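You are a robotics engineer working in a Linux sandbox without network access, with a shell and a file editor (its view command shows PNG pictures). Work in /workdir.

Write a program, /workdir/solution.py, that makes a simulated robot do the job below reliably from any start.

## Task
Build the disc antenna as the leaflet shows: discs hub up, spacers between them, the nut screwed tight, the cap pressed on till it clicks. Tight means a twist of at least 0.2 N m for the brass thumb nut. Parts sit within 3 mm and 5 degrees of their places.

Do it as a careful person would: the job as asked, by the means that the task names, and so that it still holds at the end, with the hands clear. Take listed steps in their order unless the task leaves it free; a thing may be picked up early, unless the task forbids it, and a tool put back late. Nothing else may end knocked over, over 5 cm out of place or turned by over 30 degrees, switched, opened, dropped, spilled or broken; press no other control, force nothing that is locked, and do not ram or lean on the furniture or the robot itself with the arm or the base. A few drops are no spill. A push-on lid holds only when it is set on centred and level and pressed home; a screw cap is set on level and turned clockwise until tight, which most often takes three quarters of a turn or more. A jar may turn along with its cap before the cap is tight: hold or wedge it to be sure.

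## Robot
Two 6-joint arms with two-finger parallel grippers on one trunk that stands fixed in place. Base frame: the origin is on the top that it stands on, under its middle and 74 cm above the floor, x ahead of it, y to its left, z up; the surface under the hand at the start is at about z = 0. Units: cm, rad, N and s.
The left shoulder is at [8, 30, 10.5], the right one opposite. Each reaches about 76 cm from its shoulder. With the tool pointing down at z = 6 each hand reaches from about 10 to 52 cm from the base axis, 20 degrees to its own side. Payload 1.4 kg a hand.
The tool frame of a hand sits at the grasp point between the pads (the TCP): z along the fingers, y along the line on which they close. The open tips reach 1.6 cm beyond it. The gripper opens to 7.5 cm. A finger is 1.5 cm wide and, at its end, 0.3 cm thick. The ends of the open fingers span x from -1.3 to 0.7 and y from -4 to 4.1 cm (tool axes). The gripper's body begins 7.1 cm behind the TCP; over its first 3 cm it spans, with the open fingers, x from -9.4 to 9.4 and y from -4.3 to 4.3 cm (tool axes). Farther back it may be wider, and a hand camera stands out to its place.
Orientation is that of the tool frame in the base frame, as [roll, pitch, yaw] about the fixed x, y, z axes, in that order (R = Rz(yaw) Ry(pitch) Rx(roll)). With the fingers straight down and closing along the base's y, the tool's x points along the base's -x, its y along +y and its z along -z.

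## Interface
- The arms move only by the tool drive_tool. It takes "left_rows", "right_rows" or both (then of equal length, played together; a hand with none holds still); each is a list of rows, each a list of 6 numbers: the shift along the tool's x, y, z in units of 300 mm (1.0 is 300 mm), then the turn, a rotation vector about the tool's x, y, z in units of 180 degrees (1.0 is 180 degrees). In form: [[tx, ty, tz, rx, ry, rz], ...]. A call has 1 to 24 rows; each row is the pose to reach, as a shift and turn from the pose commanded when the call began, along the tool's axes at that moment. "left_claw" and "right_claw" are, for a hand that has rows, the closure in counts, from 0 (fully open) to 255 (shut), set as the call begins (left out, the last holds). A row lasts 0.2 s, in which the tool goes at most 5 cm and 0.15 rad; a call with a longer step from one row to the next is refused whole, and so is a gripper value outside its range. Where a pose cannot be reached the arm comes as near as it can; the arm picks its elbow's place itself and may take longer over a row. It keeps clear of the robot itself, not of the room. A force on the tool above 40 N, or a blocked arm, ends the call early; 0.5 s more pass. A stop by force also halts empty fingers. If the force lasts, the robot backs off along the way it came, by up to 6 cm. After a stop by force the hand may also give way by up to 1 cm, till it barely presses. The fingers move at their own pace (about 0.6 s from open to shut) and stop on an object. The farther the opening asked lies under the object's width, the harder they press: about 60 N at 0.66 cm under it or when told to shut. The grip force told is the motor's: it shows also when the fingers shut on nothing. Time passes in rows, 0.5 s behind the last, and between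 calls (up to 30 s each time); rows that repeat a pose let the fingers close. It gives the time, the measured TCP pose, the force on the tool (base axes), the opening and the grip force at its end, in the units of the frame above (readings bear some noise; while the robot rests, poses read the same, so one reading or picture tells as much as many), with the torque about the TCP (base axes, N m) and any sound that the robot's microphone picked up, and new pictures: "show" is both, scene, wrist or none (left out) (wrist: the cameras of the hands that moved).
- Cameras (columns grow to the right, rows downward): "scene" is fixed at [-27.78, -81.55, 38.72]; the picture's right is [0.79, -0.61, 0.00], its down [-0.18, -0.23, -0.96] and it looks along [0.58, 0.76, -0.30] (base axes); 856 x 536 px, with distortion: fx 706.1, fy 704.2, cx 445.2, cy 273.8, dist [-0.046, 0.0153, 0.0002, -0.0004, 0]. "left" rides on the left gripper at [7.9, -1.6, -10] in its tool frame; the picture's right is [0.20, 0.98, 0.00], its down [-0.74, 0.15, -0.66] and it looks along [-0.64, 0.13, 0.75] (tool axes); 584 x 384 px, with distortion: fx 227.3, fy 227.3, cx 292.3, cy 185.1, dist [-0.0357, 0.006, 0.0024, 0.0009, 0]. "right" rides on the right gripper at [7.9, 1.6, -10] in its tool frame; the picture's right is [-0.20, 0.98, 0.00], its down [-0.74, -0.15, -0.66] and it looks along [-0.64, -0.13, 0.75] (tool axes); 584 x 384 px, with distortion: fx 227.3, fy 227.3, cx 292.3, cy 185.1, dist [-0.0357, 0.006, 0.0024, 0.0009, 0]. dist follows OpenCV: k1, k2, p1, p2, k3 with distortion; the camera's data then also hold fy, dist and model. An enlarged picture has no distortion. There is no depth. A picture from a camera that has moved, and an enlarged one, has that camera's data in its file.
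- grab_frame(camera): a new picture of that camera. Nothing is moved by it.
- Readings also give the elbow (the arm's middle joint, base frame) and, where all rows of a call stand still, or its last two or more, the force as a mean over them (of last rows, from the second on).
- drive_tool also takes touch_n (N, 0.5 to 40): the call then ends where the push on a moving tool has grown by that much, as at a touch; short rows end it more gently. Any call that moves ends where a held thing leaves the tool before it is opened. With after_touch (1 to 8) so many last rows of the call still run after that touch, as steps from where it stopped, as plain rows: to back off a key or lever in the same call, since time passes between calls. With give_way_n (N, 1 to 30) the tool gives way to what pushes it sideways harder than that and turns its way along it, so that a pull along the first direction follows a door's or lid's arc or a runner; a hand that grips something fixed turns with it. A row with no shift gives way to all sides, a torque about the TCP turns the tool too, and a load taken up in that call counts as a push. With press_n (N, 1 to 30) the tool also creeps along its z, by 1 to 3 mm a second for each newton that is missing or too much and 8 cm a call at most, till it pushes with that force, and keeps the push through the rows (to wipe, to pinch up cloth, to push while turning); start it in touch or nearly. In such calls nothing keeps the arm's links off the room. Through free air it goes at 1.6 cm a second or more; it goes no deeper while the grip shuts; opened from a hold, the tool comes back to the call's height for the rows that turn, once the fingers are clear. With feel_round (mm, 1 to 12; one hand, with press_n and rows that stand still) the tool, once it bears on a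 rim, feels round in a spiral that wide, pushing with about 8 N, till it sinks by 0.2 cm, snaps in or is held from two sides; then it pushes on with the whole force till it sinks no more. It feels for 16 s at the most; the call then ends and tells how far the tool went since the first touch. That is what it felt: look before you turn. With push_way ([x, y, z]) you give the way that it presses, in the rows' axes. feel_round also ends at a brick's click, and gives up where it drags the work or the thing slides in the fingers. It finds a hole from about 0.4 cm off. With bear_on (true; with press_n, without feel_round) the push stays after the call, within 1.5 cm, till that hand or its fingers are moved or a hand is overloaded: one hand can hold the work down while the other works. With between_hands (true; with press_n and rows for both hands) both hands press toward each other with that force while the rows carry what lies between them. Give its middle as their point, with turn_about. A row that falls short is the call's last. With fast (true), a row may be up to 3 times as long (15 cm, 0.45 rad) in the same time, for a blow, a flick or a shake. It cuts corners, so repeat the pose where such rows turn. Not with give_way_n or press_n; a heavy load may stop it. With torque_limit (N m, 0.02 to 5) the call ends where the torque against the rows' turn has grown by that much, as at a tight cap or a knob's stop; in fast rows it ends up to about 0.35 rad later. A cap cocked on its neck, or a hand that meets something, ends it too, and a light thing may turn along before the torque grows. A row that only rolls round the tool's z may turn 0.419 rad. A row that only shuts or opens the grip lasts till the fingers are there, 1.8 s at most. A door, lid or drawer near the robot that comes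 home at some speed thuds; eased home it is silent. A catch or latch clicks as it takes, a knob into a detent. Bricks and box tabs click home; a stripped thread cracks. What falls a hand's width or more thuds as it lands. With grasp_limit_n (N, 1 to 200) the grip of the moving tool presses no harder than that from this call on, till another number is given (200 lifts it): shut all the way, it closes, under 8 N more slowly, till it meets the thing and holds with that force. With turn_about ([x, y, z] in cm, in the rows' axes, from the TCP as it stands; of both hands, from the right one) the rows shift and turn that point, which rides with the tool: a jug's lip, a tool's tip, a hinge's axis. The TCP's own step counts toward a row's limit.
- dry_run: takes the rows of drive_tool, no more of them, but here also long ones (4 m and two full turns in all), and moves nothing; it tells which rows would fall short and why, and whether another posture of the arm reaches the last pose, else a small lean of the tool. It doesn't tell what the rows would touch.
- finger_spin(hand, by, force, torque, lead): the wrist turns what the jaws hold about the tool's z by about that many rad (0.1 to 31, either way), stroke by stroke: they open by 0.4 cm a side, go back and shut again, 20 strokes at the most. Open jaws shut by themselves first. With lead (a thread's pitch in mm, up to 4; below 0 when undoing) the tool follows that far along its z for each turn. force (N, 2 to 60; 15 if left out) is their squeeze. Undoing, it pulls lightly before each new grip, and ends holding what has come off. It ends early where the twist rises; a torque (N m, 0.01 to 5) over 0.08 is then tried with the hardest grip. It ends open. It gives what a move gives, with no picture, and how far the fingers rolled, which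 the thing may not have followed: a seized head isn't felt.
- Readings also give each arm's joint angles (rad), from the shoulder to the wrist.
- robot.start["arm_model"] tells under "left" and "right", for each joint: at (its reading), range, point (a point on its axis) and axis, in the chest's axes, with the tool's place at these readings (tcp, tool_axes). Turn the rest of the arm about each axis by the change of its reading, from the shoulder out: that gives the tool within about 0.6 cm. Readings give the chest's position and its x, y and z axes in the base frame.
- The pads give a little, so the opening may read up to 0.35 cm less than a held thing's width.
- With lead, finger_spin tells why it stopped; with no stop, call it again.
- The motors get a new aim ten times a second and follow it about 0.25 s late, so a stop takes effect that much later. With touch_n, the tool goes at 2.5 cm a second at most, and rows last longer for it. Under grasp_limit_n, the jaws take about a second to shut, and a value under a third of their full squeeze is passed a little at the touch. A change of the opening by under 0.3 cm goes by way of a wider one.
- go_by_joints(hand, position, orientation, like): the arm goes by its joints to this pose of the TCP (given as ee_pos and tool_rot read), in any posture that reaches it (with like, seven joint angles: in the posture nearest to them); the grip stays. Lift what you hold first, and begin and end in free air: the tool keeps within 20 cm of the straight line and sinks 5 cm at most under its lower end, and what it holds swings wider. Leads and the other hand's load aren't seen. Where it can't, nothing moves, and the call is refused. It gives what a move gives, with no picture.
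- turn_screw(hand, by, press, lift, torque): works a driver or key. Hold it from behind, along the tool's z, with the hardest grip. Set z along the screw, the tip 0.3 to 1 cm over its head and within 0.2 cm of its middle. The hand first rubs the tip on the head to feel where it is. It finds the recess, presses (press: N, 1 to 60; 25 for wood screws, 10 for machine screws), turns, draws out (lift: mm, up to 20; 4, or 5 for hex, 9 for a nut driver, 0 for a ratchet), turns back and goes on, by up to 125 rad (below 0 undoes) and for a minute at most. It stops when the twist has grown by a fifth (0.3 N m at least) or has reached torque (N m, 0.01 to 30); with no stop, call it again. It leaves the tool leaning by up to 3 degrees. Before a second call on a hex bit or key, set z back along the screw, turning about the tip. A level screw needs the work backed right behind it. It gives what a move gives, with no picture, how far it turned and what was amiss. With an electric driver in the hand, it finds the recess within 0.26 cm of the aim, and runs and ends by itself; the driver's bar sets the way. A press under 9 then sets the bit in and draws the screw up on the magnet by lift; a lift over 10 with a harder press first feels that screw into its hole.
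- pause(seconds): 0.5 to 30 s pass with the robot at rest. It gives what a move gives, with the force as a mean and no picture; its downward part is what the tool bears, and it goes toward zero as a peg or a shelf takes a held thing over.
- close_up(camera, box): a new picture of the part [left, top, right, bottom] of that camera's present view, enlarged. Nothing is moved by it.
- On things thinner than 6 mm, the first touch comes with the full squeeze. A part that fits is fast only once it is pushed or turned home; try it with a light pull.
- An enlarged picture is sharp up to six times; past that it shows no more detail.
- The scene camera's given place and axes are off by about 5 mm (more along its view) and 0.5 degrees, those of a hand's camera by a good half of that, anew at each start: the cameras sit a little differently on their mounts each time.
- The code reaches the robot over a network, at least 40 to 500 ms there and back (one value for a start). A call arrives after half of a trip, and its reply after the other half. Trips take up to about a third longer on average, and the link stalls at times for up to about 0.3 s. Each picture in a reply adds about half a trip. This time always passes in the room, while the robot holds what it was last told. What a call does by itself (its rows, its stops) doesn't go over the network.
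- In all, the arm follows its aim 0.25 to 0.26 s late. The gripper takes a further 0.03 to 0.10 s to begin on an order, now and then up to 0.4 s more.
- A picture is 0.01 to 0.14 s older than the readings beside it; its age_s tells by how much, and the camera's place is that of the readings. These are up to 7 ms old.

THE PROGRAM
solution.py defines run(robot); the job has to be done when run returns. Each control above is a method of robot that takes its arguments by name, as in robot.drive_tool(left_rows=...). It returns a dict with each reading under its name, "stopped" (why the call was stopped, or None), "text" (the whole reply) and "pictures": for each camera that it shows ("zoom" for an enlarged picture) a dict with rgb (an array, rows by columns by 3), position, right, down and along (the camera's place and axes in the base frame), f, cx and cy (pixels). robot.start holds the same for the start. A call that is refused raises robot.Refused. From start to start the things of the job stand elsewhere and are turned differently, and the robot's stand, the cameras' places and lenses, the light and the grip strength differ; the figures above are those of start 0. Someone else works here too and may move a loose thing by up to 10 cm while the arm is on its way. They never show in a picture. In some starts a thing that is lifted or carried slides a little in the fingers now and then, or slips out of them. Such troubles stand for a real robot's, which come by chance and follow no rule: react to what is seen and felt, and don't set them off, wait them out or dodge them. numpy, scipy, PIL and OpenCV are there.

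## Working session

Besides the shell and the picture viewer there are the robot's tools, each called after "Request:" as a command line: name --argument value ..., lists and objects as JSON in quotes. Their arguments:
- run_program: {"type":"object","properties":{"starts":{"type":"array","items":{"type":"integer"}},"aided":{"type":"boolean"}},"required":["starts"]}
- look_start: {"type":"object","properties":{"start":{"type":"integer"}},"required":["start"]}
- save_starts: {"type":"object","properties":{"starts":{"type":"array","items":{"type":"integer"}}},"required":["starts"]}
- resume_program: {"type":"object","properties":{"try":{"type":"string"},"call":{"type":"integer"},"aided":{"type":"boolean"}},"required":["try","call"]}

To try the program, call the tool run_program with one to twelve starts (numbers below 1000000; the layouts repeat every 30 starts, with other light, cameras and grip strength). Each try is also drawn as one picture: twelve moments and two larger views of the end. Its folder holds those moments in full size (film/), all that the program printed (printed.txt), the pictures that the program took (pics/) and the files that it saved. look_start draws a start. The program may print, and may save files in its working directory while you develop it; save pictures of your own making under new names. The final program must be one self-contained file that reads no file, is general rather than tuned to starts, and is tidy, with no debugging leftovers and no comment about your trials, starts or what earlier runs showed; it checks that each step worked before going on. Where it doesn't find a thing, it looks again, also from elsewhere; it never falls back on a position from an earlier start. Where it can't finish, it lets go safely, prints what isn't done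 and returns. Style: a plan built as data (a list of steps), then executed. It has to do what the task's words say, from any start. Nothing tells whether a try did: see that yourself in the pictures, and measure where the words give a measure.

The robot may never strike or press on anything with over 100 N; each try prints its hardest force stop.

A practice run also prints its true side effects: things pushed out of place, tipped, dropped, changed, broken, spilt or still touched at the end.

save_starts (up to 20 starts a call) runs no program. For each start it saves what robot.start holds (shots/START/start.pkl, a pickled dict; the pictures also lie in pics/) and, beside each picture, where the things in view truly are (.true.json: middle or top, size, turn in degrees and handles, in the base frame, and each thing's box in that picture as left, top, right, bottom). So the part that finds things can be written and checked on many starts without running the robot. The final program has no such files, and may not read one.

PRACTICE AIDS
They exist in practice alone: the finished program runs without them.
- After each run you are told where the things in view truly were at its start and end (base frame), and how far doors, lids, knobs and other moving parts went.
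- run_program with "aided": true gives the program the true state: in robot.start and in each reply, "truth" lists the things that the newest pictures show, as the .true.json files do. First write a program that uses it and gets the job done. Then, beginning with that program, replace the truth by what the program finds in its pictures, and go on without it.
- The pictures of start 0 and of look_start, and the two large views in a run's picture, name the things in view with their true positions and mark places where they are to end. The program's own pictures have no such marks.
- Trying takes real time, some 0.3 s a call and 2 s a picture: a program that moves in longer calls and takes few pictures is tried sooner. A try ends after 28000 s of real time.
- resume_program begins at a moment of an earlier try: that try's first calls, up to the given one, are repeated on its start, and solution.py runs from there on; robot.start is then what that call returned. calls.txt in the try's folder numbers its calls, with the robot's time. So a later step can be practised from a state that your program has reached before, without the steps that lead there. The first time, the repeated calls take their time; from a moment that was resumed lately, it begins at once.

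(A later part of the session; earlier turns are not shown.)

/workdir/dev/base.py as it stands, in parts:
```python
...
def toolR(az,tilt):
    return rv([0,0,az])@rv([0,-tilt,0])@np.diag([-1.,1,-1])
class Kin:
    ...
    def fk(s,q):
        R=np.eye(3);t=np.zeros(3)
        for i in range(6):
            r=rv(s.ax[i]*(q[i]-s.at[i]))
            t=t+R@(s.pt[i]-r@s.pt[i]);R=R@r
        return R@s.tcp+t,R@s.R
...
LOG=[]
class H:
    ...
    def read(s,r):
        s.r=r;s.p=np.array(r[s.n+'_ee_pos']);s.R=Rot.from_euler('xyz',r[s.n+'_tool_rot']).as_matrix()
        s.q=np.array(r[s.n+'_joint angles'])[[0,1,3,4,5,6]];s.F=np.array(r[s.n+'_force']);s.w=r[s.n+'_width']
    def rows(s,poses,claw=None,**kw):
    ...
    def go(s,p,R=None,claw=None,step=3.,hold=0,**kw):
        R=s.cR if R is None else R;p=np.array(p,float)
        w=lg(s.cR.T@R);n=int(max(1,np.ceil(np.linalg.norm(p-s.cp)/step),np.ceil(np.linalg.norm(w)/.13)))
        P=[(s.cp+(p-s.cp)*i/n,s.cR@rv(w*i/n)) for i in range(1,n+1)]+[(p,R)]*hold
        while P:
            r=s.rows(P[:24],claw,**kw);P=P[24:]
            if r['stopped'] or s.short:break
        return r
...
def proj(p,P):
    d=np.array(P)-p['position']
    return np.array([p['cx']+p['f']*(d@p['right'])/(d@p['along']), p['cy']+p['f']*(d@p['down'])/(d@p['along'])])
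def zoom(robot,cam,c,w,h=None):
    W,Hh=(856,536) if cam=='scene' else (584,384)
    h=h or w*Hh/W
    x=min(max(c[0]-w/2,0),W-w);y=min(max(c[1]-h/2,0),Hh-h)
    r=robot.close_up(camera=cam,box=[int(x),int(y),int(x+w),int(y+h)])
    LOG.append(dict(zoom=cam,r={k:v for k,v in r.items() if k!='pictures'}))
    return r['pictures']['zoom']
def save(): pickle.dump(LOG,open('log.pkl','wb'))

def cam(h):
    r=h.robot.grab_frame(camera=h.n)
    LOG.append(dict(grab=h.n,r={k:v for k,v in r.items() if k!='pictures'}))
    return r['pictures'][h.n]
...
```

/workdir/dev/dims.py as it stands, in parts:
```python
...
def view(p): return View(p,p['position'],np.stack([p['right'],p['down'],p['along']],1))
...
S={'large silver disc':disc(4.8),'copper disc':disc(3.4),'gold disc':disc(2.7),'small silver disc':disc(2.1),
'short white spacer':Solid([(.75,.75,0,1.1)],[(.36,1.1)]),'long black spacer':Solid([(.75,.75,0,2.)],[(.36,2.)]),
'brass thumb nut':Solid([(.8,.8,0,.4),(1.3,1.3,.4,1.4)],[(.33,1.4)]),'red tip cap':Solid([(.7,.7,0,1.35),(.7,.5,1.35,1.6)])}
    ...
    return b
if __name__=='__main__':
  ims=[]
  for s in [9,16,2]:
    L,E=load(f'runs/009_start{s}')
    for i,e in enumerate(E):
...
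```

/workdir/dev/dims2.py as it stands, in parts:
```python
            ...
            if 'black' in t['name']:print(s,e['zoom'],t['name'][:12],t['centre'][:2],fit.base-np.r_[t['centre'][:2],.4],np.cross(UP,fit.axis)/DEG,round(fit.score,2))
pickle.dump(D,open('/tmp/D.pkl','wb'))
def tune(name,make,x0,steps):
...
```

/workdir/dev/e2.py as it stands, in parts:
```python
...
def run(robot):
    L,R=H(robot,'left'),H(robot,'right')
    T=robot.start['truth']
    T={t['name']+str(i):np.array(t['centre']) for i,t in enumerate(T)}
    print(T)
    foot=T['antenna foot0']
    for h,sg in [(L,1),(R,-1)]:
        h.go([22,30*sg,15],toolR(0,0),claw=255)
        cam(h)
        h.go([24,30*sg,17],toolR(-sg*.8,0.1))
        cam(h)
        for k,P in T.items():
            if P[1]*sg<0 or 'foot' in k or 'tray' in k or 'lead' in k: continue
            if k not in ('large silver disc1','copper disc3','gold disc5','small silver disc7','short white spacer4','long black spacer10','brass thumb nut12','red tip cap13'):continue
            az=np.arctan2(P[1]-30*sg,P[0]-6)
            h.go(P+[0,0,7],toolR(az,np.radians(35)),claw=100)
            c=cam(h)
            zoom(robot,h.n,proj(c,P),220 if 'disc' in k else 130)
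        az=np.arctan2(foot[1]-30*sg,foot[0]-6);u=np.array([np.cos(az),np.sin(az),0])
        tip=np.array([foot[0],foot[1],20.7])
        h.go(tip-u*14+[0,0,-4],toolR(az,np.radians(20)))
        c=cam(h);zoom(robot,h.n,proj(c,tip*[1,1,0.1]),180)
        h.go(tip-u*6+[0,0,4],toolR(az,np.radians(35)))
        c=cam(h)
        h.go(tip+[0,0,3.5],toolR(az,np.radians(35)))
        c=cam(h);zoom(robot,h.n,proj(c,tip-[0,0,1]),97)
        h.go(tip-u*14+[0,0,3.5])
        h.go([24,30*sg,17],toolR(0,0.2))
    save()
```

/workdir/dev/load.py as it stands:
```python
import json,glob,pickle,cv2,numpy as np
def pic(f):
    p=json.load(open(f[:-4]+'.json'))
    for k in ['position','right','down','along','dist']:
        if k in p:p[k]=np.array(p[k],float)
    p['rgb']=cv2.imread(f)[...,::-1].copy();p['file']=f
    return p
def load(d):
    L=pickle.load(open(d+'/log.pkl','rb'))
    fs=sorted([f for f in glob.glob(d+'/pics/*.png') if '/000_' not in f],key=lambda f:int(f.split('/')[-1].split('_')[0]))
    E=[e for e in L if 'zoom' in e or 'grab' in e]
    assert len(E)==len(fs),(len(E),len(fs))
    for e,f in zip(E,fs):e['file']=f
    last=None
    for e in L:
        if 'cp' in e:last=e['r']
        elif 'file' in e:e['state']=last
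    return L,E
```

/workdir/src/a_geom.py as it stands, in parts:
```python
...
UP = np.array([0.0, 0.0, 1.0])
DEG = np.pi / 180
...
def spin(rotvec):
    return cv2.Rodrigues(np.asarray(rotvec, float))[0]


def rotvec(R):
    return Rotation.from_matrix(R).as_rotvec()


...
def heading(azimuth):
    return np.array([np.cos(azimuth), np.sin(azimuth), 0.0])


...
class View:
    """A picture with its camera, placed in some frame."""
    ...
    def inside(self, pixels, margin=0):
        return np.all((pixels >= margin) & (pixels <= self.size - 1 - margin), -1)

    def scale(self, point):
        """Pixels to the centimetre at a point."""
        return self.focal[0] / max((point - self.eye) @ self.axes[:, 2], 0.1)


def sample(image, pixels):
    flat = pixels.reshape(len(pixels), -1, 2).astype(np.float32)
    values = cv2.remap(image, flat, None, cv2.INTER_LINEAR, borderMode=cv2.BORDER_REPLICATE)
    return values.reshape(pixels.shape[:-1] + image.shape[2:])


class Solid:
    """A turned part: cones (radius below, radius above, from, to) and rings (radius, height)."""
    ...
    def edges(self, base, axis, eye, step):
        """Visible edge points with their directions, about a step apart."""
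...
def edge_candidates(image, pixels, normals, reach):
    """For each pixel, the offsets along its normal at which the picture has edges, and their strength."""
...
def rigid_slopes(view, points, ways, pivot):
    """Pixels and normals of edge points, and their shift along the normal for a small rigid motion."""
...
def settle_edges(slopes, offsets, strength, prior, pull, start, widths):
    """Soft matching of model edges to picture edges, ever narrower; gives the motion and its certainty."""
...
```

View /tmp/a.png

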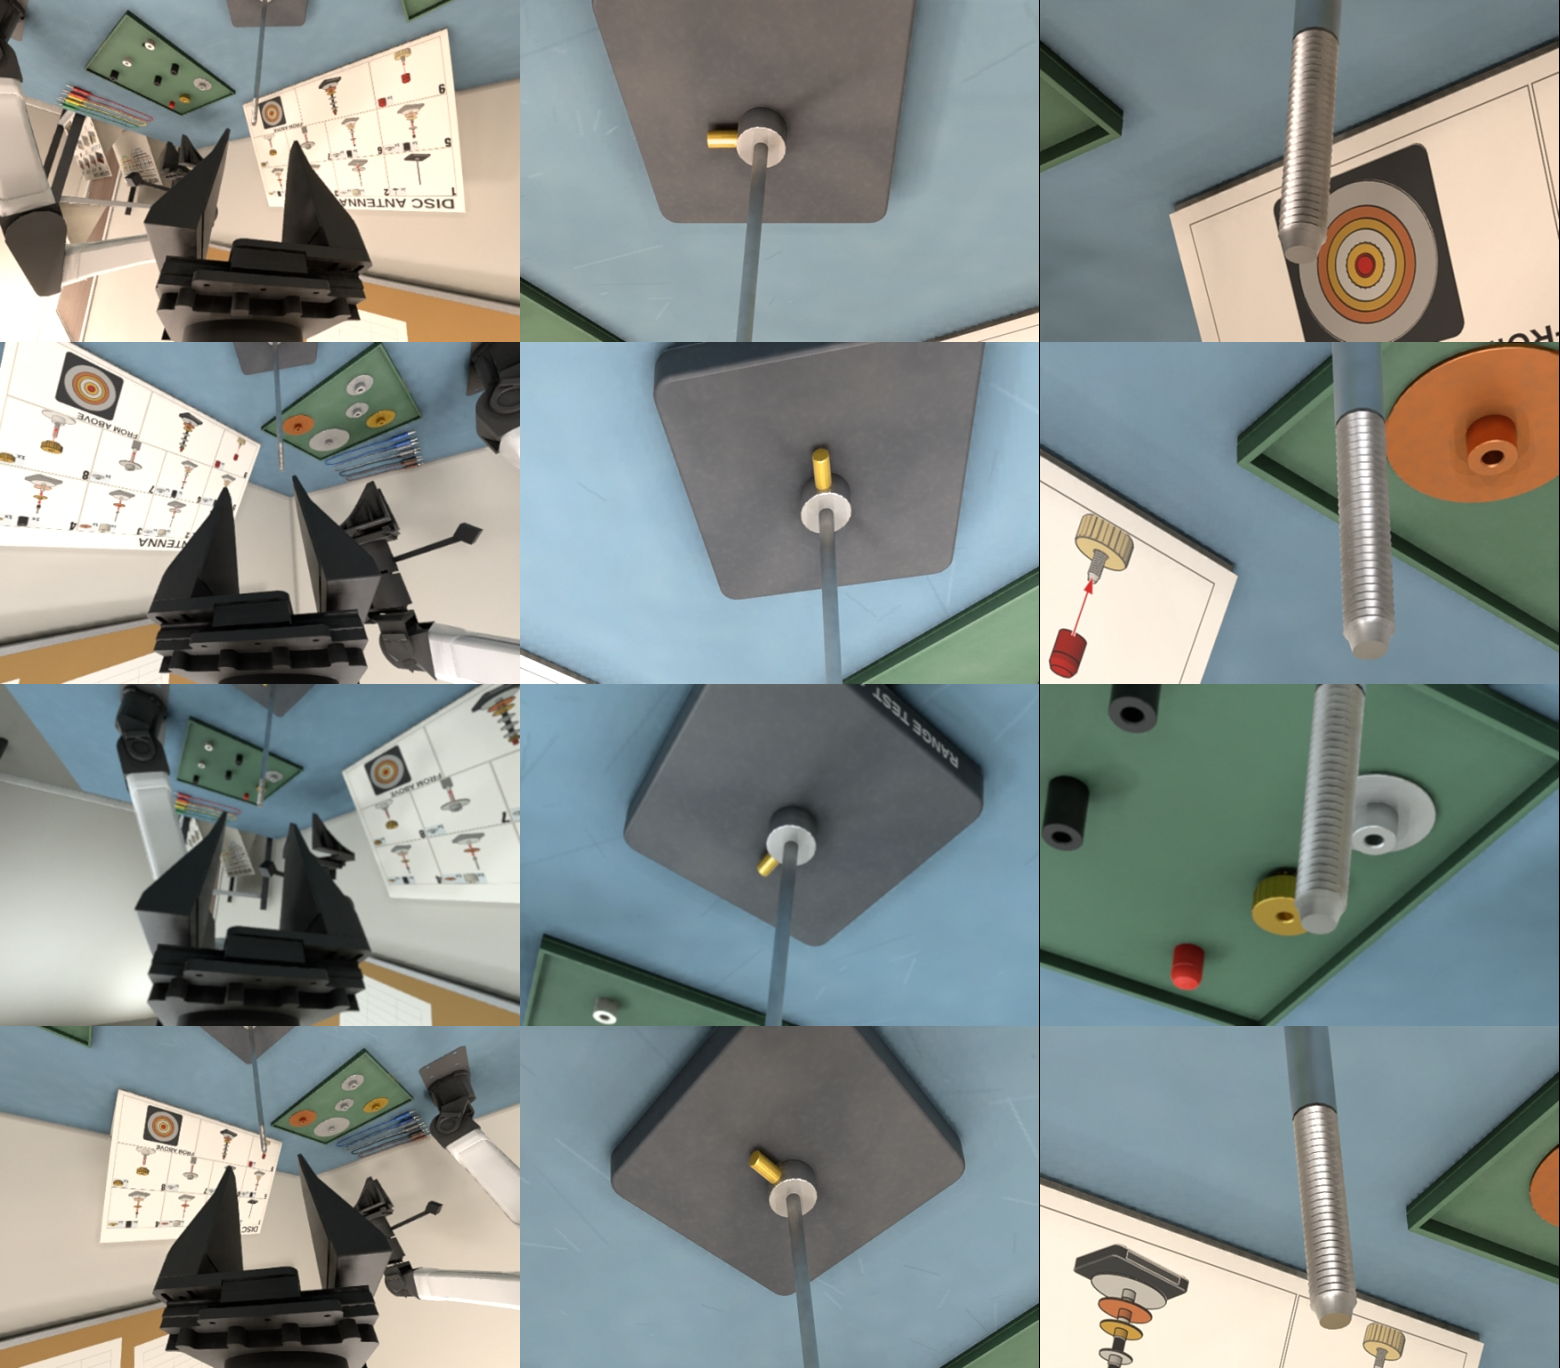

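```bash
cd /workdir; cat > dev/study.py <<'EOF'
from dims import *
from base import Kin
S['antenna foot']=Solid([(1.05,1.05,1.5,2.7)],[])
def scene_edges(v,T):
    P=[];W=[]
    for t in T:
        c=np.array(t['centre']);n=t['name']
        if n in S:
            b=c*[1,1,0]+(0 if 'foot' in n else UP*.4)
            p,w=S[n].edges(b,UP,v.eye,3/v.scale(c));P.append(p);W.append(w)
        if 'tray' in n or 'foot' in n:
            a,b,z,m=(11.5,12.5,1.1,.2) if 'tray' in n else (5.5,5.5,1.5,1.)
            ex,ey=heading(t['yaw']*DEG),heading(t['yaw']*DEG+np.pi/2)
            for (e1,h1,e2,h2) in [(ex,a,ey,b),(ey,b,ex,a)]:
                for sg in (1,-1):
                    s=np.arange(-h1+m,h1-m,.5)[:,None]
                    p=c*[1,1,0]+UP*z+e1*s+e2*h2*sg
                    if 'tray' in n and (v.eye-p[0])@e2*sg>0: continue
                    P.append(p);W.append(np.tile(e1,(len(s),1)))
    return np.vstack(P),np.vstack(W)
def grip_mask(shape,hand):
    m=np.zeros(shape,np.uint8)
    cv2.fillPoly(m,[np.array([[150,384],[155,260],[235,145],[350,135],[435,260],[435,384]])],1);return m
def pnp(p,eye,axes,T,hand):
    for reach in (6,3,3):
        v=View(p,eye,axes);P,W=scene_edges(v,T)
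        px,n,J=rigid_slopes(v,P,W,eye)
        ok=v.inside(px,4)&((P-eye)@axes[:,2]>3);ok&=sample(grip_mask(v.rgb.shape[:2],hand),px[:,None])[:,0]==0
        off,st=edge_candidates(v.rgb,px[ok],n[ok],reach)
        m,C,sup=settle_edges(J[ok],off,st,np.diag(1/np.r_[1,1,1,.05,.05,.05]**2),np.zeros(6),np.zeros(6),np.geomspace(reach/2,.6,5))
        Rm=spin(-m[3:]);eye=eye-Rm@m[:3];axes=Rm@axes
    return eye,axes,sup.mean(),C,px[ok]
if __name__=='__main__':
  D=pickle.load(open('/tmp/D.pkl','rb'));OUT={}
  for s in [9,16,2]:
    L,E=load(f'runs/009_start{s}');T=L[0]['truth']
    for h in ['left','right']:
        K=Kin(L[0]['model'][h])
        def getq(e): return np.array(e['state'][h+'_joint angles'])[[0,1,3,4,5,6]]
        def corr(q,dq):
            p0,R0=K.fk(q);p1,R1=K.fk(q+dq);R=R1@R0.T;return R,p1-R@p0
        dd=[d for d in D if d[0]==s and d[1]['zoom']==h and 'cap' not in d[2]['name']]
        def f(dq):
            o=[dq/.05]
            for _,e,t,v,fit in dd:
                R,tr=corr(getq(e),dq);o+=[(R@fit.base+tr-np.r_[t['centre'][:2],.4])/.15,(R@fit.axis)[:2]/.01]
            return np.concatenate(o)
        dq=least_squares(f,np.zeros(6)).x;print(s,h,dq/DEG)
        rows=[]
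        for e in E:
            if e.get('grab')!=h:continue
            p=pic(e['file']);v=view(p);q=getq(e);R,tr=corr(q,dq)
            best=None
            for w in [(0,0,0)]+[x for a in (.025,-.025) for x in [(a,0,0),(0,a,0),(0,0,a)]]:
                r=pnp(p,R@v.eye+tr,spin(w)@R@v.axes,T,h)
                if best is None or r[2]>best[2]:best=r
            eye,axes,sc,C,px=best
            Rr=axes@v.axes.T;p0,R0=K.fk(q)
            tp=eye+Rr@(p0-v.eye)
            def g(x):
                a,b=K.fk(q+x);return np.r_[a-tp,20*rotvec(b@(Rr@R0).T)]
            x=least_squares(g,dq).x
            print('  ',e['file'][-14:-4],q,'dq',np.round(x/DEG,2),'sc %.2f'%sc,'dp',np.round(tp-p0,2))
            rows.append(dict(q=q,eye=eye,axes=axes,v_eye=v.eye,v_axes=v.axes,sc=sc,C=C,file=e['file'],dq=x))
        OUT[s,h]=(L[0]['model'][h],rows)
  pickle.dump(OUT,open('/tmp/pnp.pkl','wb'))
EOF
time python3 dev/study.py > /tmp/o.txt; head -64 /tmp/o.txt | cut -c1-170
```

```text
9 left [ 0.604 -1.884  0.144  1.351  1.885 -0.841]
   s/002_left [0.    0.12  1.513 1.415 1.564 0.007] dq [ 1.13 -1.27  0.1   0.47  1.6  -0.12] sc 0.83 dp [-0.38 -0.07  0.55]
   s/004_left [-0.002 -0.161  1.799  1.499  1.566  0.   ] dq [ 0.28 -0.49 -0.8   0.68  1.03 -1.02] sc 0.82 dp [-0.07  0.29  0.48]
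   s/007_left [ 0.127 -0.272  1.962  1.463  1.566 -0.447] dq [ 0.5  -1.49 -0.26  0.63  1.29 -0.35] sc 0.84 dp [-0.23  0.3   0.54]
   s/009_left [-0.232 -0.178  1.834  1.396  1.585  0.237] dq [ 0.64 -0.52 -0.87  1.14  0.94 -1.16] sc 0.86 dp [-0.28  0.08  0.54]
   s/012_left [ 0.101 -0.208  1.817  1.459  1.508 -0.775] dq [ 0.28 -1.29 -0.2   0.48  1.51 -0.7 ] sc 0.82 dp [-0.21  0.41  0.55]
   s/014_left [ 0.    -0.328  2.124  0.967  1.557 -0.028] dq [ 1.01 -1.5  -0.04  1.39  1.57 -0.77] sc 0.81 dp [-0.61  0.11  0.46]
   s/018_left [-0.182 -0.267  2.36   0.461  1.569 -0.002] dq [ 0.61 -2.55  0.81  1.55  1.47 -0.48] sc 0.84 dp [-0.86  0.01  0.44]
   s/023_left [ 0.159 -0.171  2.286  0.44   1.566  0.   ] dq [ 1.12 -2.14  0.85  1.13  2.21 -0.26] sc 0.83 dp [-0.72  0.18  0.4 ]
   s/029_left [-0.599 -0.592  2.501  0.951  1.038 -1.016] dq [-2.31 -1.85  0.18  2.31  0.07 -3.27] sc 0.82 dp [-0.83  0.37  0.19]
   s/035_left [ 0.113 -0.592  2.513  0.86   1.075 -0.869] dq [-0.58 -2.05  0.24  1.55  0.99 -2.07] sc 0.81 dp [-0.32  0.59  0.2 ]
   s/040_left [-0.199 -0.543  2.492  0.824  1.086 -0.857] dq [-1.01 -2.2   0.28  1.74  0.77 -2.01] sc 0.82 dp [-0.57  0.53  0.26]
   s/048_left [ 0.81  -0.274  1.59   1.225  1.574  0.007] dq [ 2.96 -1.33 -0.64  1.57  4.17  0.68] sc 0.84 dp [-0.73  0.49  0.69]
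   s/050_left [ 0.813 -0.435  1.941  1.049  1.574  0.005] dq [ 2.93 -1.6   0.57  0.67  4.02  0.72] sc 0.80 dp [-0.53  0.4   0.2 ]
   s/053_left [ 0.817 -0.316  1.709  1.121  1.574  0.007] dq [ 2.9  -1.49  0.2   0.61  4.12  0.47] sc 0.83 dp [-0.57  0.32  0.45]
   s/055_left [ 0.819 -0.084  1.482  1.131  1.578  0.009] dq [ 2.37 -1.92  0.47  1.02  3.74  0.18] sc 0.86 dp [-0.86  0.54  0.6 ]
   s/059_left [ 0.805 -0.072  1.47   1.131  1.573  0.   ] dq [ 2.2  -2.08  0.71  0.85  3.57  0.06] sc 0.86 dp [-0.85  0.58  0.58]
   s/062_left [ 0.805 -0.089  1.487  1.133  1.571 -0.002] dq [ 2.28 -2.01  0.68  0.84  3.63  0.11] sc 0.86 dp [-0.84  0.55  0.55]
   s/065_left [ 0.817 -0.082  1.478  1.133  1.573 -0.002] dq [ 2.06 -1.96  0.44  1.06  3.63  0.13] sc 0.86 dp [-0.77  0.65  0.63]
9 right [ 1.798 -0.044  0.051  1.055  3.318 -3.556]
   /072_right [0.002 0.127 1.499 1.415 1.562 0.009] dq [ 2.78  0.53 -1.43  2.01  3.83 -1.69] sc 0.80 dp [-0.29  0.11  0.43]
   /075_right [-0.003 -0.166  1.799  1.501  1.564  0.003] dq [ 3.09 -0.14 -0.66  1.31  3.39 -1.24] sc 0.79 dp [-0.32 -0.11  0.4 ]
   /077_right [ 0.124 -0.276  1.962  1.461  1.564 -0.456] dq [ 2.08 -1.48  0.12  1.    3.2  -1.75] sc 0.78 dp [-0.37 -0.54  0.51]
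   /080_right [-0.229 -0.176  1.836  1.396  1.588  0.243] dq [ 4.21 -1.25  0.08  1.54  3.95 -0.63] sc 0.82 dp [-0.76  0.4   0.41]
   /082_right [ 0.094 -0.204  1.817  1.452  1.504 -0.77 ] dq [ 1.36 -1.13  0.61  0.19  3.07 -2.38] sc 0.80 dp [-0.17 -0.57  0.25]
   /085_right [ 0.    -0.326  2.119  0.967  1.555 -0.03 ] dq [ 3.33 -0.81  0.12  1.56  4.3  -1.87] sc 0.78 dp [-0.7  -0.06  0.16]
   /088_right [ 0.447 -0.501  2.485  0.67   1.22  -0.557] dq [ 1.45 -0.64  0.78  0.16  3.9  -3.  ] sc 0.82 dp [ 0.13 -0.78 -0.41]
   /094_right [-0.056 -0.567  2.492  0.922  1.045 -0.991] dq [ 1.18 -1.14  1.08 -0.16  3.14 -2.72] sc 0.83 dp [-0.21 -0.63 -0.48]
   /100_right [-0.459 -0.595  2.499  0.916  1.063 -0.941] dq [ 0.95 -2.36  1.36  0.41  2.96 -2.19] sc 0.81 dp [-0.7  -0.38 -0.35]
   /106_right [ 0.403 -0.367  2.414  0.506  1.569 -0.01 ] dq [ 2.49 -0.44  0.92  0.19  4.27 -2.35] sc 0.80 dp [-0.35 -0.45 -0.34]
   /111_right [ 0.155 -0.468  2.475  0.532  1.58  -0.002] dq [ 2.28 -0.54  0.81  0.17  3.64 -2.41] sc 0.79 dp [-0.36 -0.33 -0.26]
   /117_right [ 0.314 -0.087  2.215  0.426  1.583  0.009] dq [ 2.17  0.07  0.24  0.86  4.34 -2.57] sc 0.79 dp [-0.39 -0.34 -0.25]
   /123_right [ 0.072 -0.129  2.248  0.431  1.585  0.003] dq [ 2.17 -1.38  1.91 -0.64  3.62 -2.64] sc 0.81 dp [-0.65 -0.1  -0.24]
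   /128_right [-0.115 -0.133  2.251  0.435  1.585  0.002] dq [ 2.06 -1.79  2.53 -1.13  3.19 -2.48] sc 0.82 dp [-0.76  0.1  -0.32]
   /136_right [0.993 0.072 1.285 1.18  1.592 0.023] dq [ 1.6  -1.17  2.32 -0.45  4.38 -2.94] sc 0.85 dp [ 0.07 -0.78 -0.47]
   /138_right [ 0.986 -0.077  1.689  0.951  1.583  0.009] dq [ 1.53  0.17  0.36  1.01  3.95 -3.24] sc 0.83 dp [ 0.14 -0.68 -0.41]
   /141_right [0.986 0.03  1.422 1.051 1.583 0.007] dq [ 1.75 -0.81  1.53 -0.31  4.24 -3.34] sc 0.84 dp [ 0.07 -0.56 -0.3 ]
   /143_right [0.983 0.298 1.058 1.155 1.583 0.005] dq [ 1.37 -1.52  2.98 -1.08  3.77 -3.53] sc 0.83 dp [-0.02 -0.65 -0.4 ]
   /147_right [ 0.974  0.312  1.038  1.171  1.578 -0.002] dq [ 1.5  -1.9   4.   -1.68  3.94 -3.24] sc 0.82 dp [-0.12 -0.66 -0.6 ]
   /150_right [ 0.99   0.319  1.03   1.173  1.578 -0.002] dq [ 1.13 -1.96  4.17 -1.81  3.74 -3.43] sc 0.83 dp [ 0.09 -0.79 -0.62]
   /153_right [ 0.984  0.311  1.051  1.173  1.578 -0.002] dq [ 1.27 -1.33  2.86 -0.81  3.6  -3.69] sc 0.83 dp [-0.  -0.7 -0.5]
16 left [ 0.093 -0.084  0.248  0.177  1.266  1.393]
   s/002_left [0.    0.124 1.508 1.41  1.562 0.007] dq [ 0.05 -0.56  0.83 -0.7   1.08  1.11] sc 0.86 dp [-0.05  0.2  -0.1 ]
   s/004_left [ 0.    -0.166  1.798  1.499  1.564  0.003] dq [-0.12 -0.59  0.62 -0.64  1.16  1.07] sc 0.85 dp [-0.01  0.29 -0.1 ]
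   s/006_left [ 0.12  -0.276  1.963  1.463  1.564 -0.452] dq [ 0.23 -1.04  0.48 -0.17  1.47  2.18] sc 0.84 dp [-0.22  0.24  0.11]
   s/009_left [-0.229 -0.178  1.836  1.395  1.588  0.241] dq [ 0.42 -1.51  1.38 -0.78  1.31  1.43] sc 0.88 dp [-0.3   0.06 -0.12]
   s/011_left [ 0.094 -0.202  1.817  1.456  1.504 -0.777] dq [-0.15 -1.08  1.03 -0.82  1.48  1.51] sc 0.85 dp [-0.17  0.42 -0.05]
   s/014_left [-0.002 -0.325  2.121  0.962  1.559 -0.021] dq [ 0.05 -0.32  0.5  -0.31  1.01  1.01] sc 0.85 dp [-0.09  0.19 -0.12]
   s/017_left [-0.155 -0.086  2.211  0.428  1.562 -0.003] dq [-0.15 -0.33  0.67 -0.36  0.66  1.09] sc 0.84 dp [-0.22  0.16 -0.15]
   s/023_left [ 0.143 -0.007  2.143  0.414  1.564 -0.002] dq [-0.18 -0.54  0.91 -0.51  0.97  0.95] sc 0.79 dp [-0.2   0.35 -0.13]
   s/028_left [-0.403 -0.52   2.494  0.689  1.218 -0.565] dq [-0.1  -0.35  0.64 -0.32  1.05  1.42] sc 0.81 dp [-0.26  0.16 -0.26]
   s/034_left [ 0.265 -0.511  2.498  0.632  1.274 -0.45 ] dq [ 0.15 -0.47  0.73 -0.55  1.47  1.31] sc 0.83 dp [-0.04  0.3  -0.24]
   s/039_left [ 0.059 -0.396  2.443  0.51   1.566 -0.007] dq [ 0.35 -0.55  0.75 -0.31  1.45  1.56] sc 0.81 dp [-0.2   0.15 -0.17]
   s/046_left [0.564 0.059 1.304 1.176 1.578 0.01 ] dq [ 0.93 -3.27  4.35 -2.3   2.67  1.93] sc 0.80 dp [-0.67  0.49 -0.15]
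   s/049_left [ 0.565 -0.084  1.693  0.949  1.576  0.007] dq [ 0.38 -1.39  2.   -0.95  2.14  1.48] sc 0.83 dp [-0.23  0.48 -0.26]
   s/052_left [0.565 0.028 1.421 1.052 1.576 0.005] dq [ 1.27 -3.3   4.29 -2.54  3.23  2.11] sc 0.80 dp [-0.68  0.39 -0.09]
   s/054_left [0.567 0.298 1.052 1.157 1.578 0.007] dq [-0.96 -3.45  0.13  2.73  2.01  0.11] sc 0.89 dp [-1.03  2.15  1.83]
   s/057_left [0.562 0.319 1.025 1.175 1.574 0.003] dq [-0.93 -3.32 -0.18  3.14  1.78 -0.03] sc 0.88 dp [-1.13  2.12  1.86]
   s/060_left [ 0.557  0.295  1.061  1.176  1.573 -0.002] dq [-0.8  -3.37  0.88  2.01  1.75  0.04] sc 0.89 dp [-0.99  1.88  1.48]
   s/064_left [0.565 0.302 1.044 1.176 1.573 0.   ] dq [-1.57 -2.85 -0.97  3.67  1.39 -0.23] sc 0.89 dp [-0.9   2.39  1.87]
16 right [-0.729  1.611 -0.796  2.018 -0.409  0.467]
   /071_right [0.003 0.12  1.51  1.421 1.566 0.01 ] dq [ 1.04  0.53 -1.23  2.62  1.68  2.72] sc 0.72 dp [-0.62  0.21  0.36]
   /073_right [ 0.003 -0.164  1.799  1.501  1.566  0.005] dq [-3.83  5.44 -5.59  5.13 -1.15 -3.83] sc 0.72 dp [ 0.38 -1.21  0.82]
   /075_right [ 0.126 -0.272  1.963  1.463  1.567 -0.445] dq [-0.71  0.08 -0.08  1.69  1.    1.73] sc 0.79 dp [-0.7  -0.44  0.18]
real	0m30.382s
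user	0m29.894s
sys	0m0.628s
```

```bash
cd /workdir; cat > dev/study2.py <<'EOF'
from dims import *
from base import Kin
OUT=pickle.load(open('/tmp/pnp.pkl','rb'))
def torque(K,q):
    R=np.eye(3);t=np.zeros(3);P=[];A=[]
    for i in range(6):
        P.append(R@K.pt[i]+t);A.append(R@K.ax[i])
        r=spin(K.ax[i]*(q[i]-K.at[i]));t=t+R@(K.pt[i]-r@K.pt[i]);R=R@r
    g=R@(K.pt[5]+[0,0,-4])+t
    com=[(1,(P[1]+P[2])/2,1.3),(2,(P[2]+P[3])/2,.9),(3,(P[3]+P[4])/2,.46),(4,(P[4]+P[5])/2,.4),(5,g,.6)]
    return np.array([sum(np.cross(c-P[i],-UP*m*9.81)@A[i]/100 for j,c,m in com if j>=i) for i in range(6)])
for name,use in [('offsets+mount',[1,1,0,0,0]),('+grav',[1,1,0,1,0]),('+base',[1,1,1,0,0]),('+gain',[1,1,0,0,1]),('+base+grav',[1,1,1,1,0]),('+grav+gain',[1,1,0,1,1])]:
  print(name)
  for (s,h),(model,rows) in OUT.items():
    K=Kin(model);rows=[r for r in rows if r['sc']>.76]
    for r in rows:
        r['tau']=torque(K,r['q']);w,V=np.linalg.eigh(np.linalg.inv(np.linalg.inv(r['C']+1e-6*np.eye(6))+np.diag(np.r_[.03,.03,.03,.002,.002,.002]**2)));r['W']=(V*np.sqrt(np.maximum(w,0))).T
    sd=np.r_[[.05]*6,[.3]*3,[.006]*3,[.5]*3,[.03]*3,[.03]*6,[.03]*6]*np.repeat(np.maximum(use,1e-4),6)
    def res(z,raw=False):
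        x=z*sd;o=[z]
        E=[]
        for r in rows:
            p0,R0=K.fk(r['q']);p1,R1=K.fk(r['q']+x[:6]+x[18:24]*r['tau']+x[24:30]*(r['q']-K.at))
            ce=R0.T@(r['v_eye']-p0)+x[6:9];cR=spin(x[9:12])@R0.T@r['v_axes']
            B=spin(x[15:18]);eye=B@(p1+R1@ce-K.pt[0])+K.pt[0]+x[12:15];ax=B@R1@cR
            e=np.r_[eye-r['eye'],rotvec(ax@r['axes'].T)];o.append(r['W']@e);E.append(e)
        return np.array(E) if raw else np.concatenate(o)
    sol=least_squares(res,np.zeros(30),loss='soft_l1',f_scale=2);E=res(sol.x,True);x=sol.x*sd
    print(' ',s,h[0],len(rows),'cost %.0f'%sol.cost,'med|e|',np.round(np.median(abs(E),0)*np.r_[1,1,1,57,57,57],2),'off',np.round(x[:6]/DEG,1),*(['base',np.round(x[12:15],1),np.round(x[15:18]/DEG,1)] if use[2] else []),*(['k',np.round(x[18:24]/DEG,2)] if use[3] else []),*(['gain',np.round(x[24:30],3)] if use[4] else []))
EOF
time python3 dev/study2.py
```

```text
offsets+mount
  9 l 18 cost 155 med|e| [0.14 0.05 0.1  0.38 0.34 0.21] off [ 0.2 -0.3  0.9 -0.6  0.9 -1.2]
  9 r 21 cost 311 med|e| [0.15 0.15 0.15 0.23 0.29 0.23] off [ 0.3  0.3 -0.2  0.7  1.6 -4. ]
  16 l 18 cost 155 med|e| [0.14 0.09 0.11 0.27 0.37 0.27] off [-0.4 -0.3  0.6 -0.5  0.8  0.9]
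  16 r 8 cost 67 med|e| [0.55 0.08 0.51 0.32 0.36 0.37] off [-0.5  0.4  1.   1.3 -0.1  1.2]
  2 l 16 cost 156 med|e| [0.15 0.08 0.12 0.35 0.38 0.27] off [-0.4 -0.6  0.5 -0.7 -1.8 -3.1]
  2 r 21 cost 209 med|e| [0.08 0.1  0.06 0.43 0.28 0.13] off [ 0.  -0.2  0.5  0.2 -0.6 -1.1]
+grav
  9 l 18 cost 150 med|e| [0.13 0.08 0.06 0.34 0.16 0.18] off [ 0.1 -0.1  0.9 -0.8  0.9 -1.3] k [-0.   -0.07 -0.05  0.32 -0.71 -0.11]
  9 r 21 cost 297 med|e| [0.17 0.12 0.17 0.25 0.29 0.23] off [ 0.3  0.3 -3.   1.   1.7 -4. ] k [-0.   -0.01  0.47  0.27  1.42 -0.1 ]
  16 l 18 cost 140 med|e| [0.12 0.09 0.1  0.22 0.2  0.32] off [-0.4 -0.4 -0.9 -0.6  0.9  0.9] k [ 0.   -0.02  0.24  0.47 -1.08 -0.02]
  16 r 8 cost 54 med|e| [0.37 0.07 0.43 0.28 0.18 0.3 ] off [-0.8  2.1 -0.4  0.9  0.9  1.1] k [ 0.   -0.19 -0.08  1.97 -0.1  -0.05]
  2 l 16 cost 129 med|e| [0.18 0.11 0.12 0.24 0.3  0.25] off [-0.4 -1.2 -3.3 -0.1 -1.5 -3.1] k [ 0.    0.06  0.62  0.62  1.81 -0.11]
  2 r 21 cost 177 med|e| [0.07 0.09 0.06 0.32 0.3  0.19] off [-0.  -0.2 -0.1  0.6 -0.6 -1.1] k [-0.    0.03  0.01  0.95  2.56 -0.12]
+base
  9 l 18 cost 91 med|e| [0.11 0.05 0.07 0.07 0.19 0.15] off [ 0.1  0.6  0.5 -0.5  1.4 -1.2] base [-0.1 -0.2 -0.5] [-0.4 -1.2 -0.1]
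  9 r 21 cost 141 med|e| [0.08 0.04 0.1  0.34 0.16 0.23] off [ 0.5 -0.   0.1  1.2  2.5 -3.5] base [ 0.6  0.5 -0.4] [-0.2 -0.7  0.2]
  16 l 18 cost 135 med|e| [0.21 0.09 0.13 0.18 0.31 0.26] off [-0.2  0.   0.4 -0.1  1.3  1. ] base [ 0.2 -0.1 -0.4] [-0.3 -0.6  0.1]
  16 r 8 cost 48 med|e| [0.33 0.06 0.49 0.28 0.13 0.24] off [-0.3  0.1 -0.   2.9  0.2  2.1] base [ 0.7 -0.3 -0.7] [-0.5 -1.4 -0.1]
  2 l 16 cost 131 med|e| [0.09 0.1  0.11 0.31 0.19 0.19] off [-0.4 -0.2  0.3 -0.7 -1.7 -3. ] base [-0.2 -0.1 -0.4] [-0.1 -0.6  0.1]
  2 r 21 cost 146 med|e| [0.07 0.07 0.09 0.2  0.16 0.12] off [-0.2  0.3  0.2  0.9 -0.8 -1.2] base [ 0.2  0.  -0.6] [-0.  -0.8 -0.1]
+gain
  9 l 18 cost 135 med|e| [0.13 0.11 0.07 0.38 0.18 0.26] off [ 0.  -1.   0.9 -1.1  1.  -1.5] gain [-0.002 -0.014 -0.007 -0.011  0.014 -0.01 ]
  9 r 21 cost 231 med|e| [0.13 0.06 0.15 0.29 0.3  0.31] off [ 0.9  0.2 -0.3  0.2  1.8 -3.9] gain [-0.012 -0.008 -0.006 -0.008 -0.008 -0.024]
  16 l 18 cost 116 med|e| [0.18 0.08 0.09 0.2  0.19 0.17] off [-0.2 -0.7  0.3 -0.6  1.   0.9] gain [-0.008 -0.01  -0.007 -0.016  0.005 -0.014]
  16 r 8 cost 48 med|e| [0.37 0.03 0.56 0.32 0.18 0.27] off [-0.8 -0.2  0.1  1.7  0.9  1. ] gain [ 0.004 -0.034 -0.022 -0.021  0.005 -0.026]
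  2 l 16 cost 118 med|e| [0.16 0.08 0.09 0.24 0.26 0.34] off [-0.5 -0.8 -0.2 -0.  -1.6 -3.2] gain [ 0.001  0.009 -0.003 -0.029 -0.015 -0.006]
  2 r 21 cost 205 med|e| [0.08 0.1  0.07 0.39 0.29 0.15] off [ 0.1 -0.4  0.4  0.5 -0.6 -1.1] gain [-0.002 -0.005 -0.003 -0.006 -0.008  0.002]
+base+grav
  9 l 18 cost 80 med|e| [0.08 0.04 0.06 0.09 0.24 0.13] off [ 0.   0.6 -0.5 -0.5  1.6 -1.3] base [-0.1 -0.3 -0.4] [-0.5 -1.2 -0. ] k [-0.   -0.01  0.11  0.62  0.15 -0.08]
  9 r 21 cost 126 med|e| [0.06 0.08 0.12 0.35 0.18 0.21] off [ 0.5  0.1 -1.2  1.3  2.6 -3.5] base [ 0.5  0.5 -0.3] [-0.1 -0.8  0.2] k [-0.   -0.    0.22  0.45  2.18 -0.02]
  16 l 18 cost 125 med|e| [0.17 0.06 0.1  0.2  0.17 0.28] off [-0.2  0.  -0.8 -0.2  1.3  0.9] base [ 0.1 -0.2 -0.3] [-0.3 -0.6  0.1] k [-0.   -0.02  0.18  0.48 -0.51 -0.04]
  16 r 8 cost 43 med|e| [0.32 0.06 0.51 0.3  0.23 0.25] off [-0.7  1.8 -2.5  2.8  0.1  1.5] base [ 0.  -0.3 -0.7] [-0.8 -0.9 -0.2] k [ 0.   -0.16  0.16  0.74 -0.08  0.  ]
  2 l 16 cost 95 med|e| [0.08 0.04 0.08 0.15 0.17 0.18] off [-0.6  0.1 -0.9 -0.9 -1.4 -3.4] base [-0.4 -0.2 -0.1] [ 0.  -0.4  0.2] k [ 0.   -0.05  0.08  1.45  1.59 -0.09]
  2 r 21 cost 122 med|e| [0.06 0.05 0.09 0.14 0.21 0.14] off [-0.3 -0.2 -1.6  1.1 -1.  -1.3] base [ 0.2  0.  -0.3] [-0.2 -0.7 -0.1] k [ 0.    0.11  0.33  0.54  1.36 -0.04]
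+grav+gain
  9 l 18 cost 134 med|e| [0.13 0.11 0.08 0.37 0.19 0.27] off [ 0.  -1.   0.8 -1.   1.  -1.5] k [ 0.   -0.01  0.04 -0.27 -0.34 -0.14] gain [-0.002 -0.015 -0.009 -0.015  0.012 -0.011]
  9 r 21 cost 217 med|e| [0.13 0.06 0.15 0.2  0.32 0.33] off [ 0.9 -2.6 -3.4  0.1  2.  -3.9] k [ 0.    0.31  0.69 -0.06  0.02 -0.18] gain [-0.013 -0.049 -0.008 -0.001 -0.006 -0.024]
  16 l 18 cost 115 med|e| [0.15 0.09 0.07 0.18 0.2  0.17] off [-0.2 -0.7 -0.7 -0.6  1.1  0.9] k [ 0.   -0.01  0.21  0.09 -0.02 -0.06] gain [-0.008 -0.007 -0.006 -0.012  0.004 -0.014]
  16 r 8 cost 45 med|e| [0.36 0.04 0.44 0.19 0.24 0.23] off [-0.9  0.3 -3.2  1.3  1.   1. ] k [-0.   -0.04  0.62  1.58 -0.1  -0.  ] gain [ 0.005 -0.014 -0.007  0.022  0.005 -0.024]
  2 l 16 cost 116 med|e| [0.15 0.09 0.08 0.25 0.31 0.34] off [-0.5 -1.7 -1.7 -0.  -1.5 -3.2] k [-0.    0.11  0.3   0.06  0.39 -0.14] gain [ 0.001 -0.004 -0.003 -0.023 -0.012 -0.007]
  2 r 21 cost 161 med|e| [0.07 0.08 0.06 0.25 0.36 0.19] off [-0.2  1.1 -1.1  0.  -0.8 -1.3] k [ 0.   -0.07  0.26  1.41 -0.16 -0.12] gain [-0.003  0.026  0.007  0.02  -0.013 -0.   ]
real	0m36.982s
user	0m37.107s
sys	0m0.048s
```

```bash
cd /workdir
cat > dev/e4.py <<'EOF'
def run(robot):
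    L,R=H(robot,'left'),H(robot,'right')
    for h,sg in [(L,1),(R,-1)]:
        h.go([22,36*sg,14],toolR(sg*1.3,0),hold=2)
        for claw in [0,100,200]:
            h.go(h.cp,claw=claw,hold=5)
            c=cam(h)
            for s in (1,-1):
                zoom(robot,h.n,proj(c,h.p+h.R@[.5,s*(h.w/2+.2),.6]),97);LOG[-1]['what']=(claw,s)
    save()
EOF
cat dev/base.py dev/e4.py > solution.py
```

```text
(no output)
```

Request:
run_program --starts '[2,7]' --aided true

```text
start 2: the program ran to its end; ended at 19 s after 26 calls; force stops 0; side effects: none; picture: runs/010_start2/film.png
truly, at the start (base frame, cm): antenna foot middle [21.3, -12.8, 10.4], turned 173.0 degrees; large silver disc middle [30.8, 23.8, 1.0], turned -85.0 degrees; short white spacer middle [17.8, -32.5, 1.0], turned -90.0 degrees; copper disc middle [32.8, 13.4, 1.0], turned -85.0 degrees; short white spacer middle [17.8, -39.5, 1.0], turned -90.0 degrees; gold disc middle [19.0, 24.0, 1.0], turned -85.0 degrees; long black spacer middle [17.8, -46.5, 1.4], turned -90.0 degrees; small silver disc middle [19.1, 11.8, 1.0], turned -85.0 degrees; long black spacer middle [24.4, -32.5, 1.4], turned -90.0 degrees; small silver disc middle [23.6, 17.2, 1.0], turned -85.0 degrees; long black spacer middle [24.4, -39.5, 1.4], turned -90.0 degrees; small silver disc middle [34.2, -34.4, 1.0], turned -157.0 degrees; brass thumb nut middle [33.7, -40.1, 1.1], turned 156.0 degrees; red tip cap middle [32.4, -46.9, 1.2], turned -90.0 degrees; blue test lead middle [28.0, 37.5, 0.3]; spacer tray middle [25.6, -39.5, 0.6], turned -90.0 degrees
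truly, at the end (base frame, cm): antenna foot middle [21.3, -12.8, 10.4], turned 173.0 degrees; large silver disc middle [30.8, 23.8, 1.0], turned -85.0 degrees; short white spacer middle [17.8, -32.5, 1.0], turned -90.0 degrees; copper disc middle [32.8, 13.4, 1.0], turned -85.0 degrees; short white spacer middle [17.8, -39.5, 1.0], turned -90.0 degrees; gold disc middle [19.0, 24.0, 1.0], turned -85.0 degrees; long black spacer middle [17.8, -46.5, 1.4], turned -90.0 degrees; small silver disc middle [19.1, 11.8, 1.0], turned -85.0 degrees; long black spacer middle [24.4, -32.5, 1.4], turned -90.0 degrees; small silver disc middle [23.6, 17.2, 1.0], turned -85.0 degrees; long black spacer middle [24.4, -39.5, 1.4], turned -90.0 degrees; small silver disc middle [34.2, -34.4, 1.0], turned -157.0 degrees; brass thumb nut middle [33.7, -40.1, 1.1], turned 156.0 degrees; red tip cap middle [32.4, -46.9, 1.2], turned -90.0 degrees; blue test plug middle [15.9, 35.5, 0.6], turned 90.0 degrees; spacer tray middle [25.6, -39.5, 0.6], turned -90.0 degrees

start 7: the program ran to its end; ended at 19 s after 26 calls; force stops 0; side effects: none; picture: runs/010_start7/film.png
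truly, at the start (base frame, cm): antenna foot middle [18.1, 13.3, 10.4], turned -69.0 degrees; large silver disc middle [36.2, 44.7, 1.0], turned -87.0 degrees; short white spacer middle [22.8, -12.5, 1.0], turned -90.0 degrees; copper disc middle [37.8, 34.2, 1.0], turned -87.0 degrees; short white spacer middle [22.2, -18.2, 1.0], turned 134.0 degrees; long black spacer middle [22.7, -27.9, 1.4], turned -115.0 degrees; small silver disc middle [22.9, 31.6, 1.0], turned 121.0 degrees; long black spacer middle [29.4, -12.5, 1.4], turned -90.0 degrees; small silver disc middle [28.8, 38.3, 1.0], turned -87.0 degrees; long black spacer middle [28.5, -17.9, 1.4], turned -44.0 degrees; small silver disc middle [37.4, -13.5, 1.0], turned -90.0 degrees; brass thumb nut middle [37.4, -20.7, 1.1], turned -90.0 degrees; red tip cap middle [37.4, -26.9, 1.2], turned -90.0 degrees; disc tray middle [30.9, 39.7, 0.6], turned -87.0 degrees; spacer tray middle [30.6, -19.5, 0.6], turned -90.0 degrees; red test lead middle [33.1, -42.0, 0.3]
truly, at the end (base frame, cm): antenna foot middle [18.1, 13.3, 10.4], turned -69.0 degrees; large silver disc middle [36.2, 44.7, 1.0], turned -87.0 degrees; short white spacer middle [22.8, -12.5, 1.0], turned -90.0 degrees; copper disc middle [37.8, 34.2, 1.0], turned -87.0 degrees; short white spacer middle [22.2, -18.2, 1.0], turned 134.0 degrees; gold disc middle [24.4, 45.4, 1.0], turned -87.0 degrees; long black spacer middle [22.7, -27.9, 1.4], turned -115.0 degrees; small silver disc middle [22.9, 31.6, 1.0], turned 121.0 degrees; long black spacer middle [29.4, -12.5, 1.4], turned -90.0 degrees; small silver disc middle [28.8, 38.3, 1.0], turned -87.0 degrees; long black spacer middle [28.5, -17.9, 1.4], turned -44.0 degrees; small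 silver disc middle [37.4, -13.5, 1.0], turned -90.0 degrees; brass thumb nut middle [37.4, -20.7, 1.1], turned -90.0 degrees; red tip cap middle [37.4, -26.9, 1.2], turned -90.0 degrees; red test plug middle [20.9, -40.0, 0.6], turned 90.0 degrees; red test plug middle [20.9, -44.0, 0.6], turned 90.0 degrees
```

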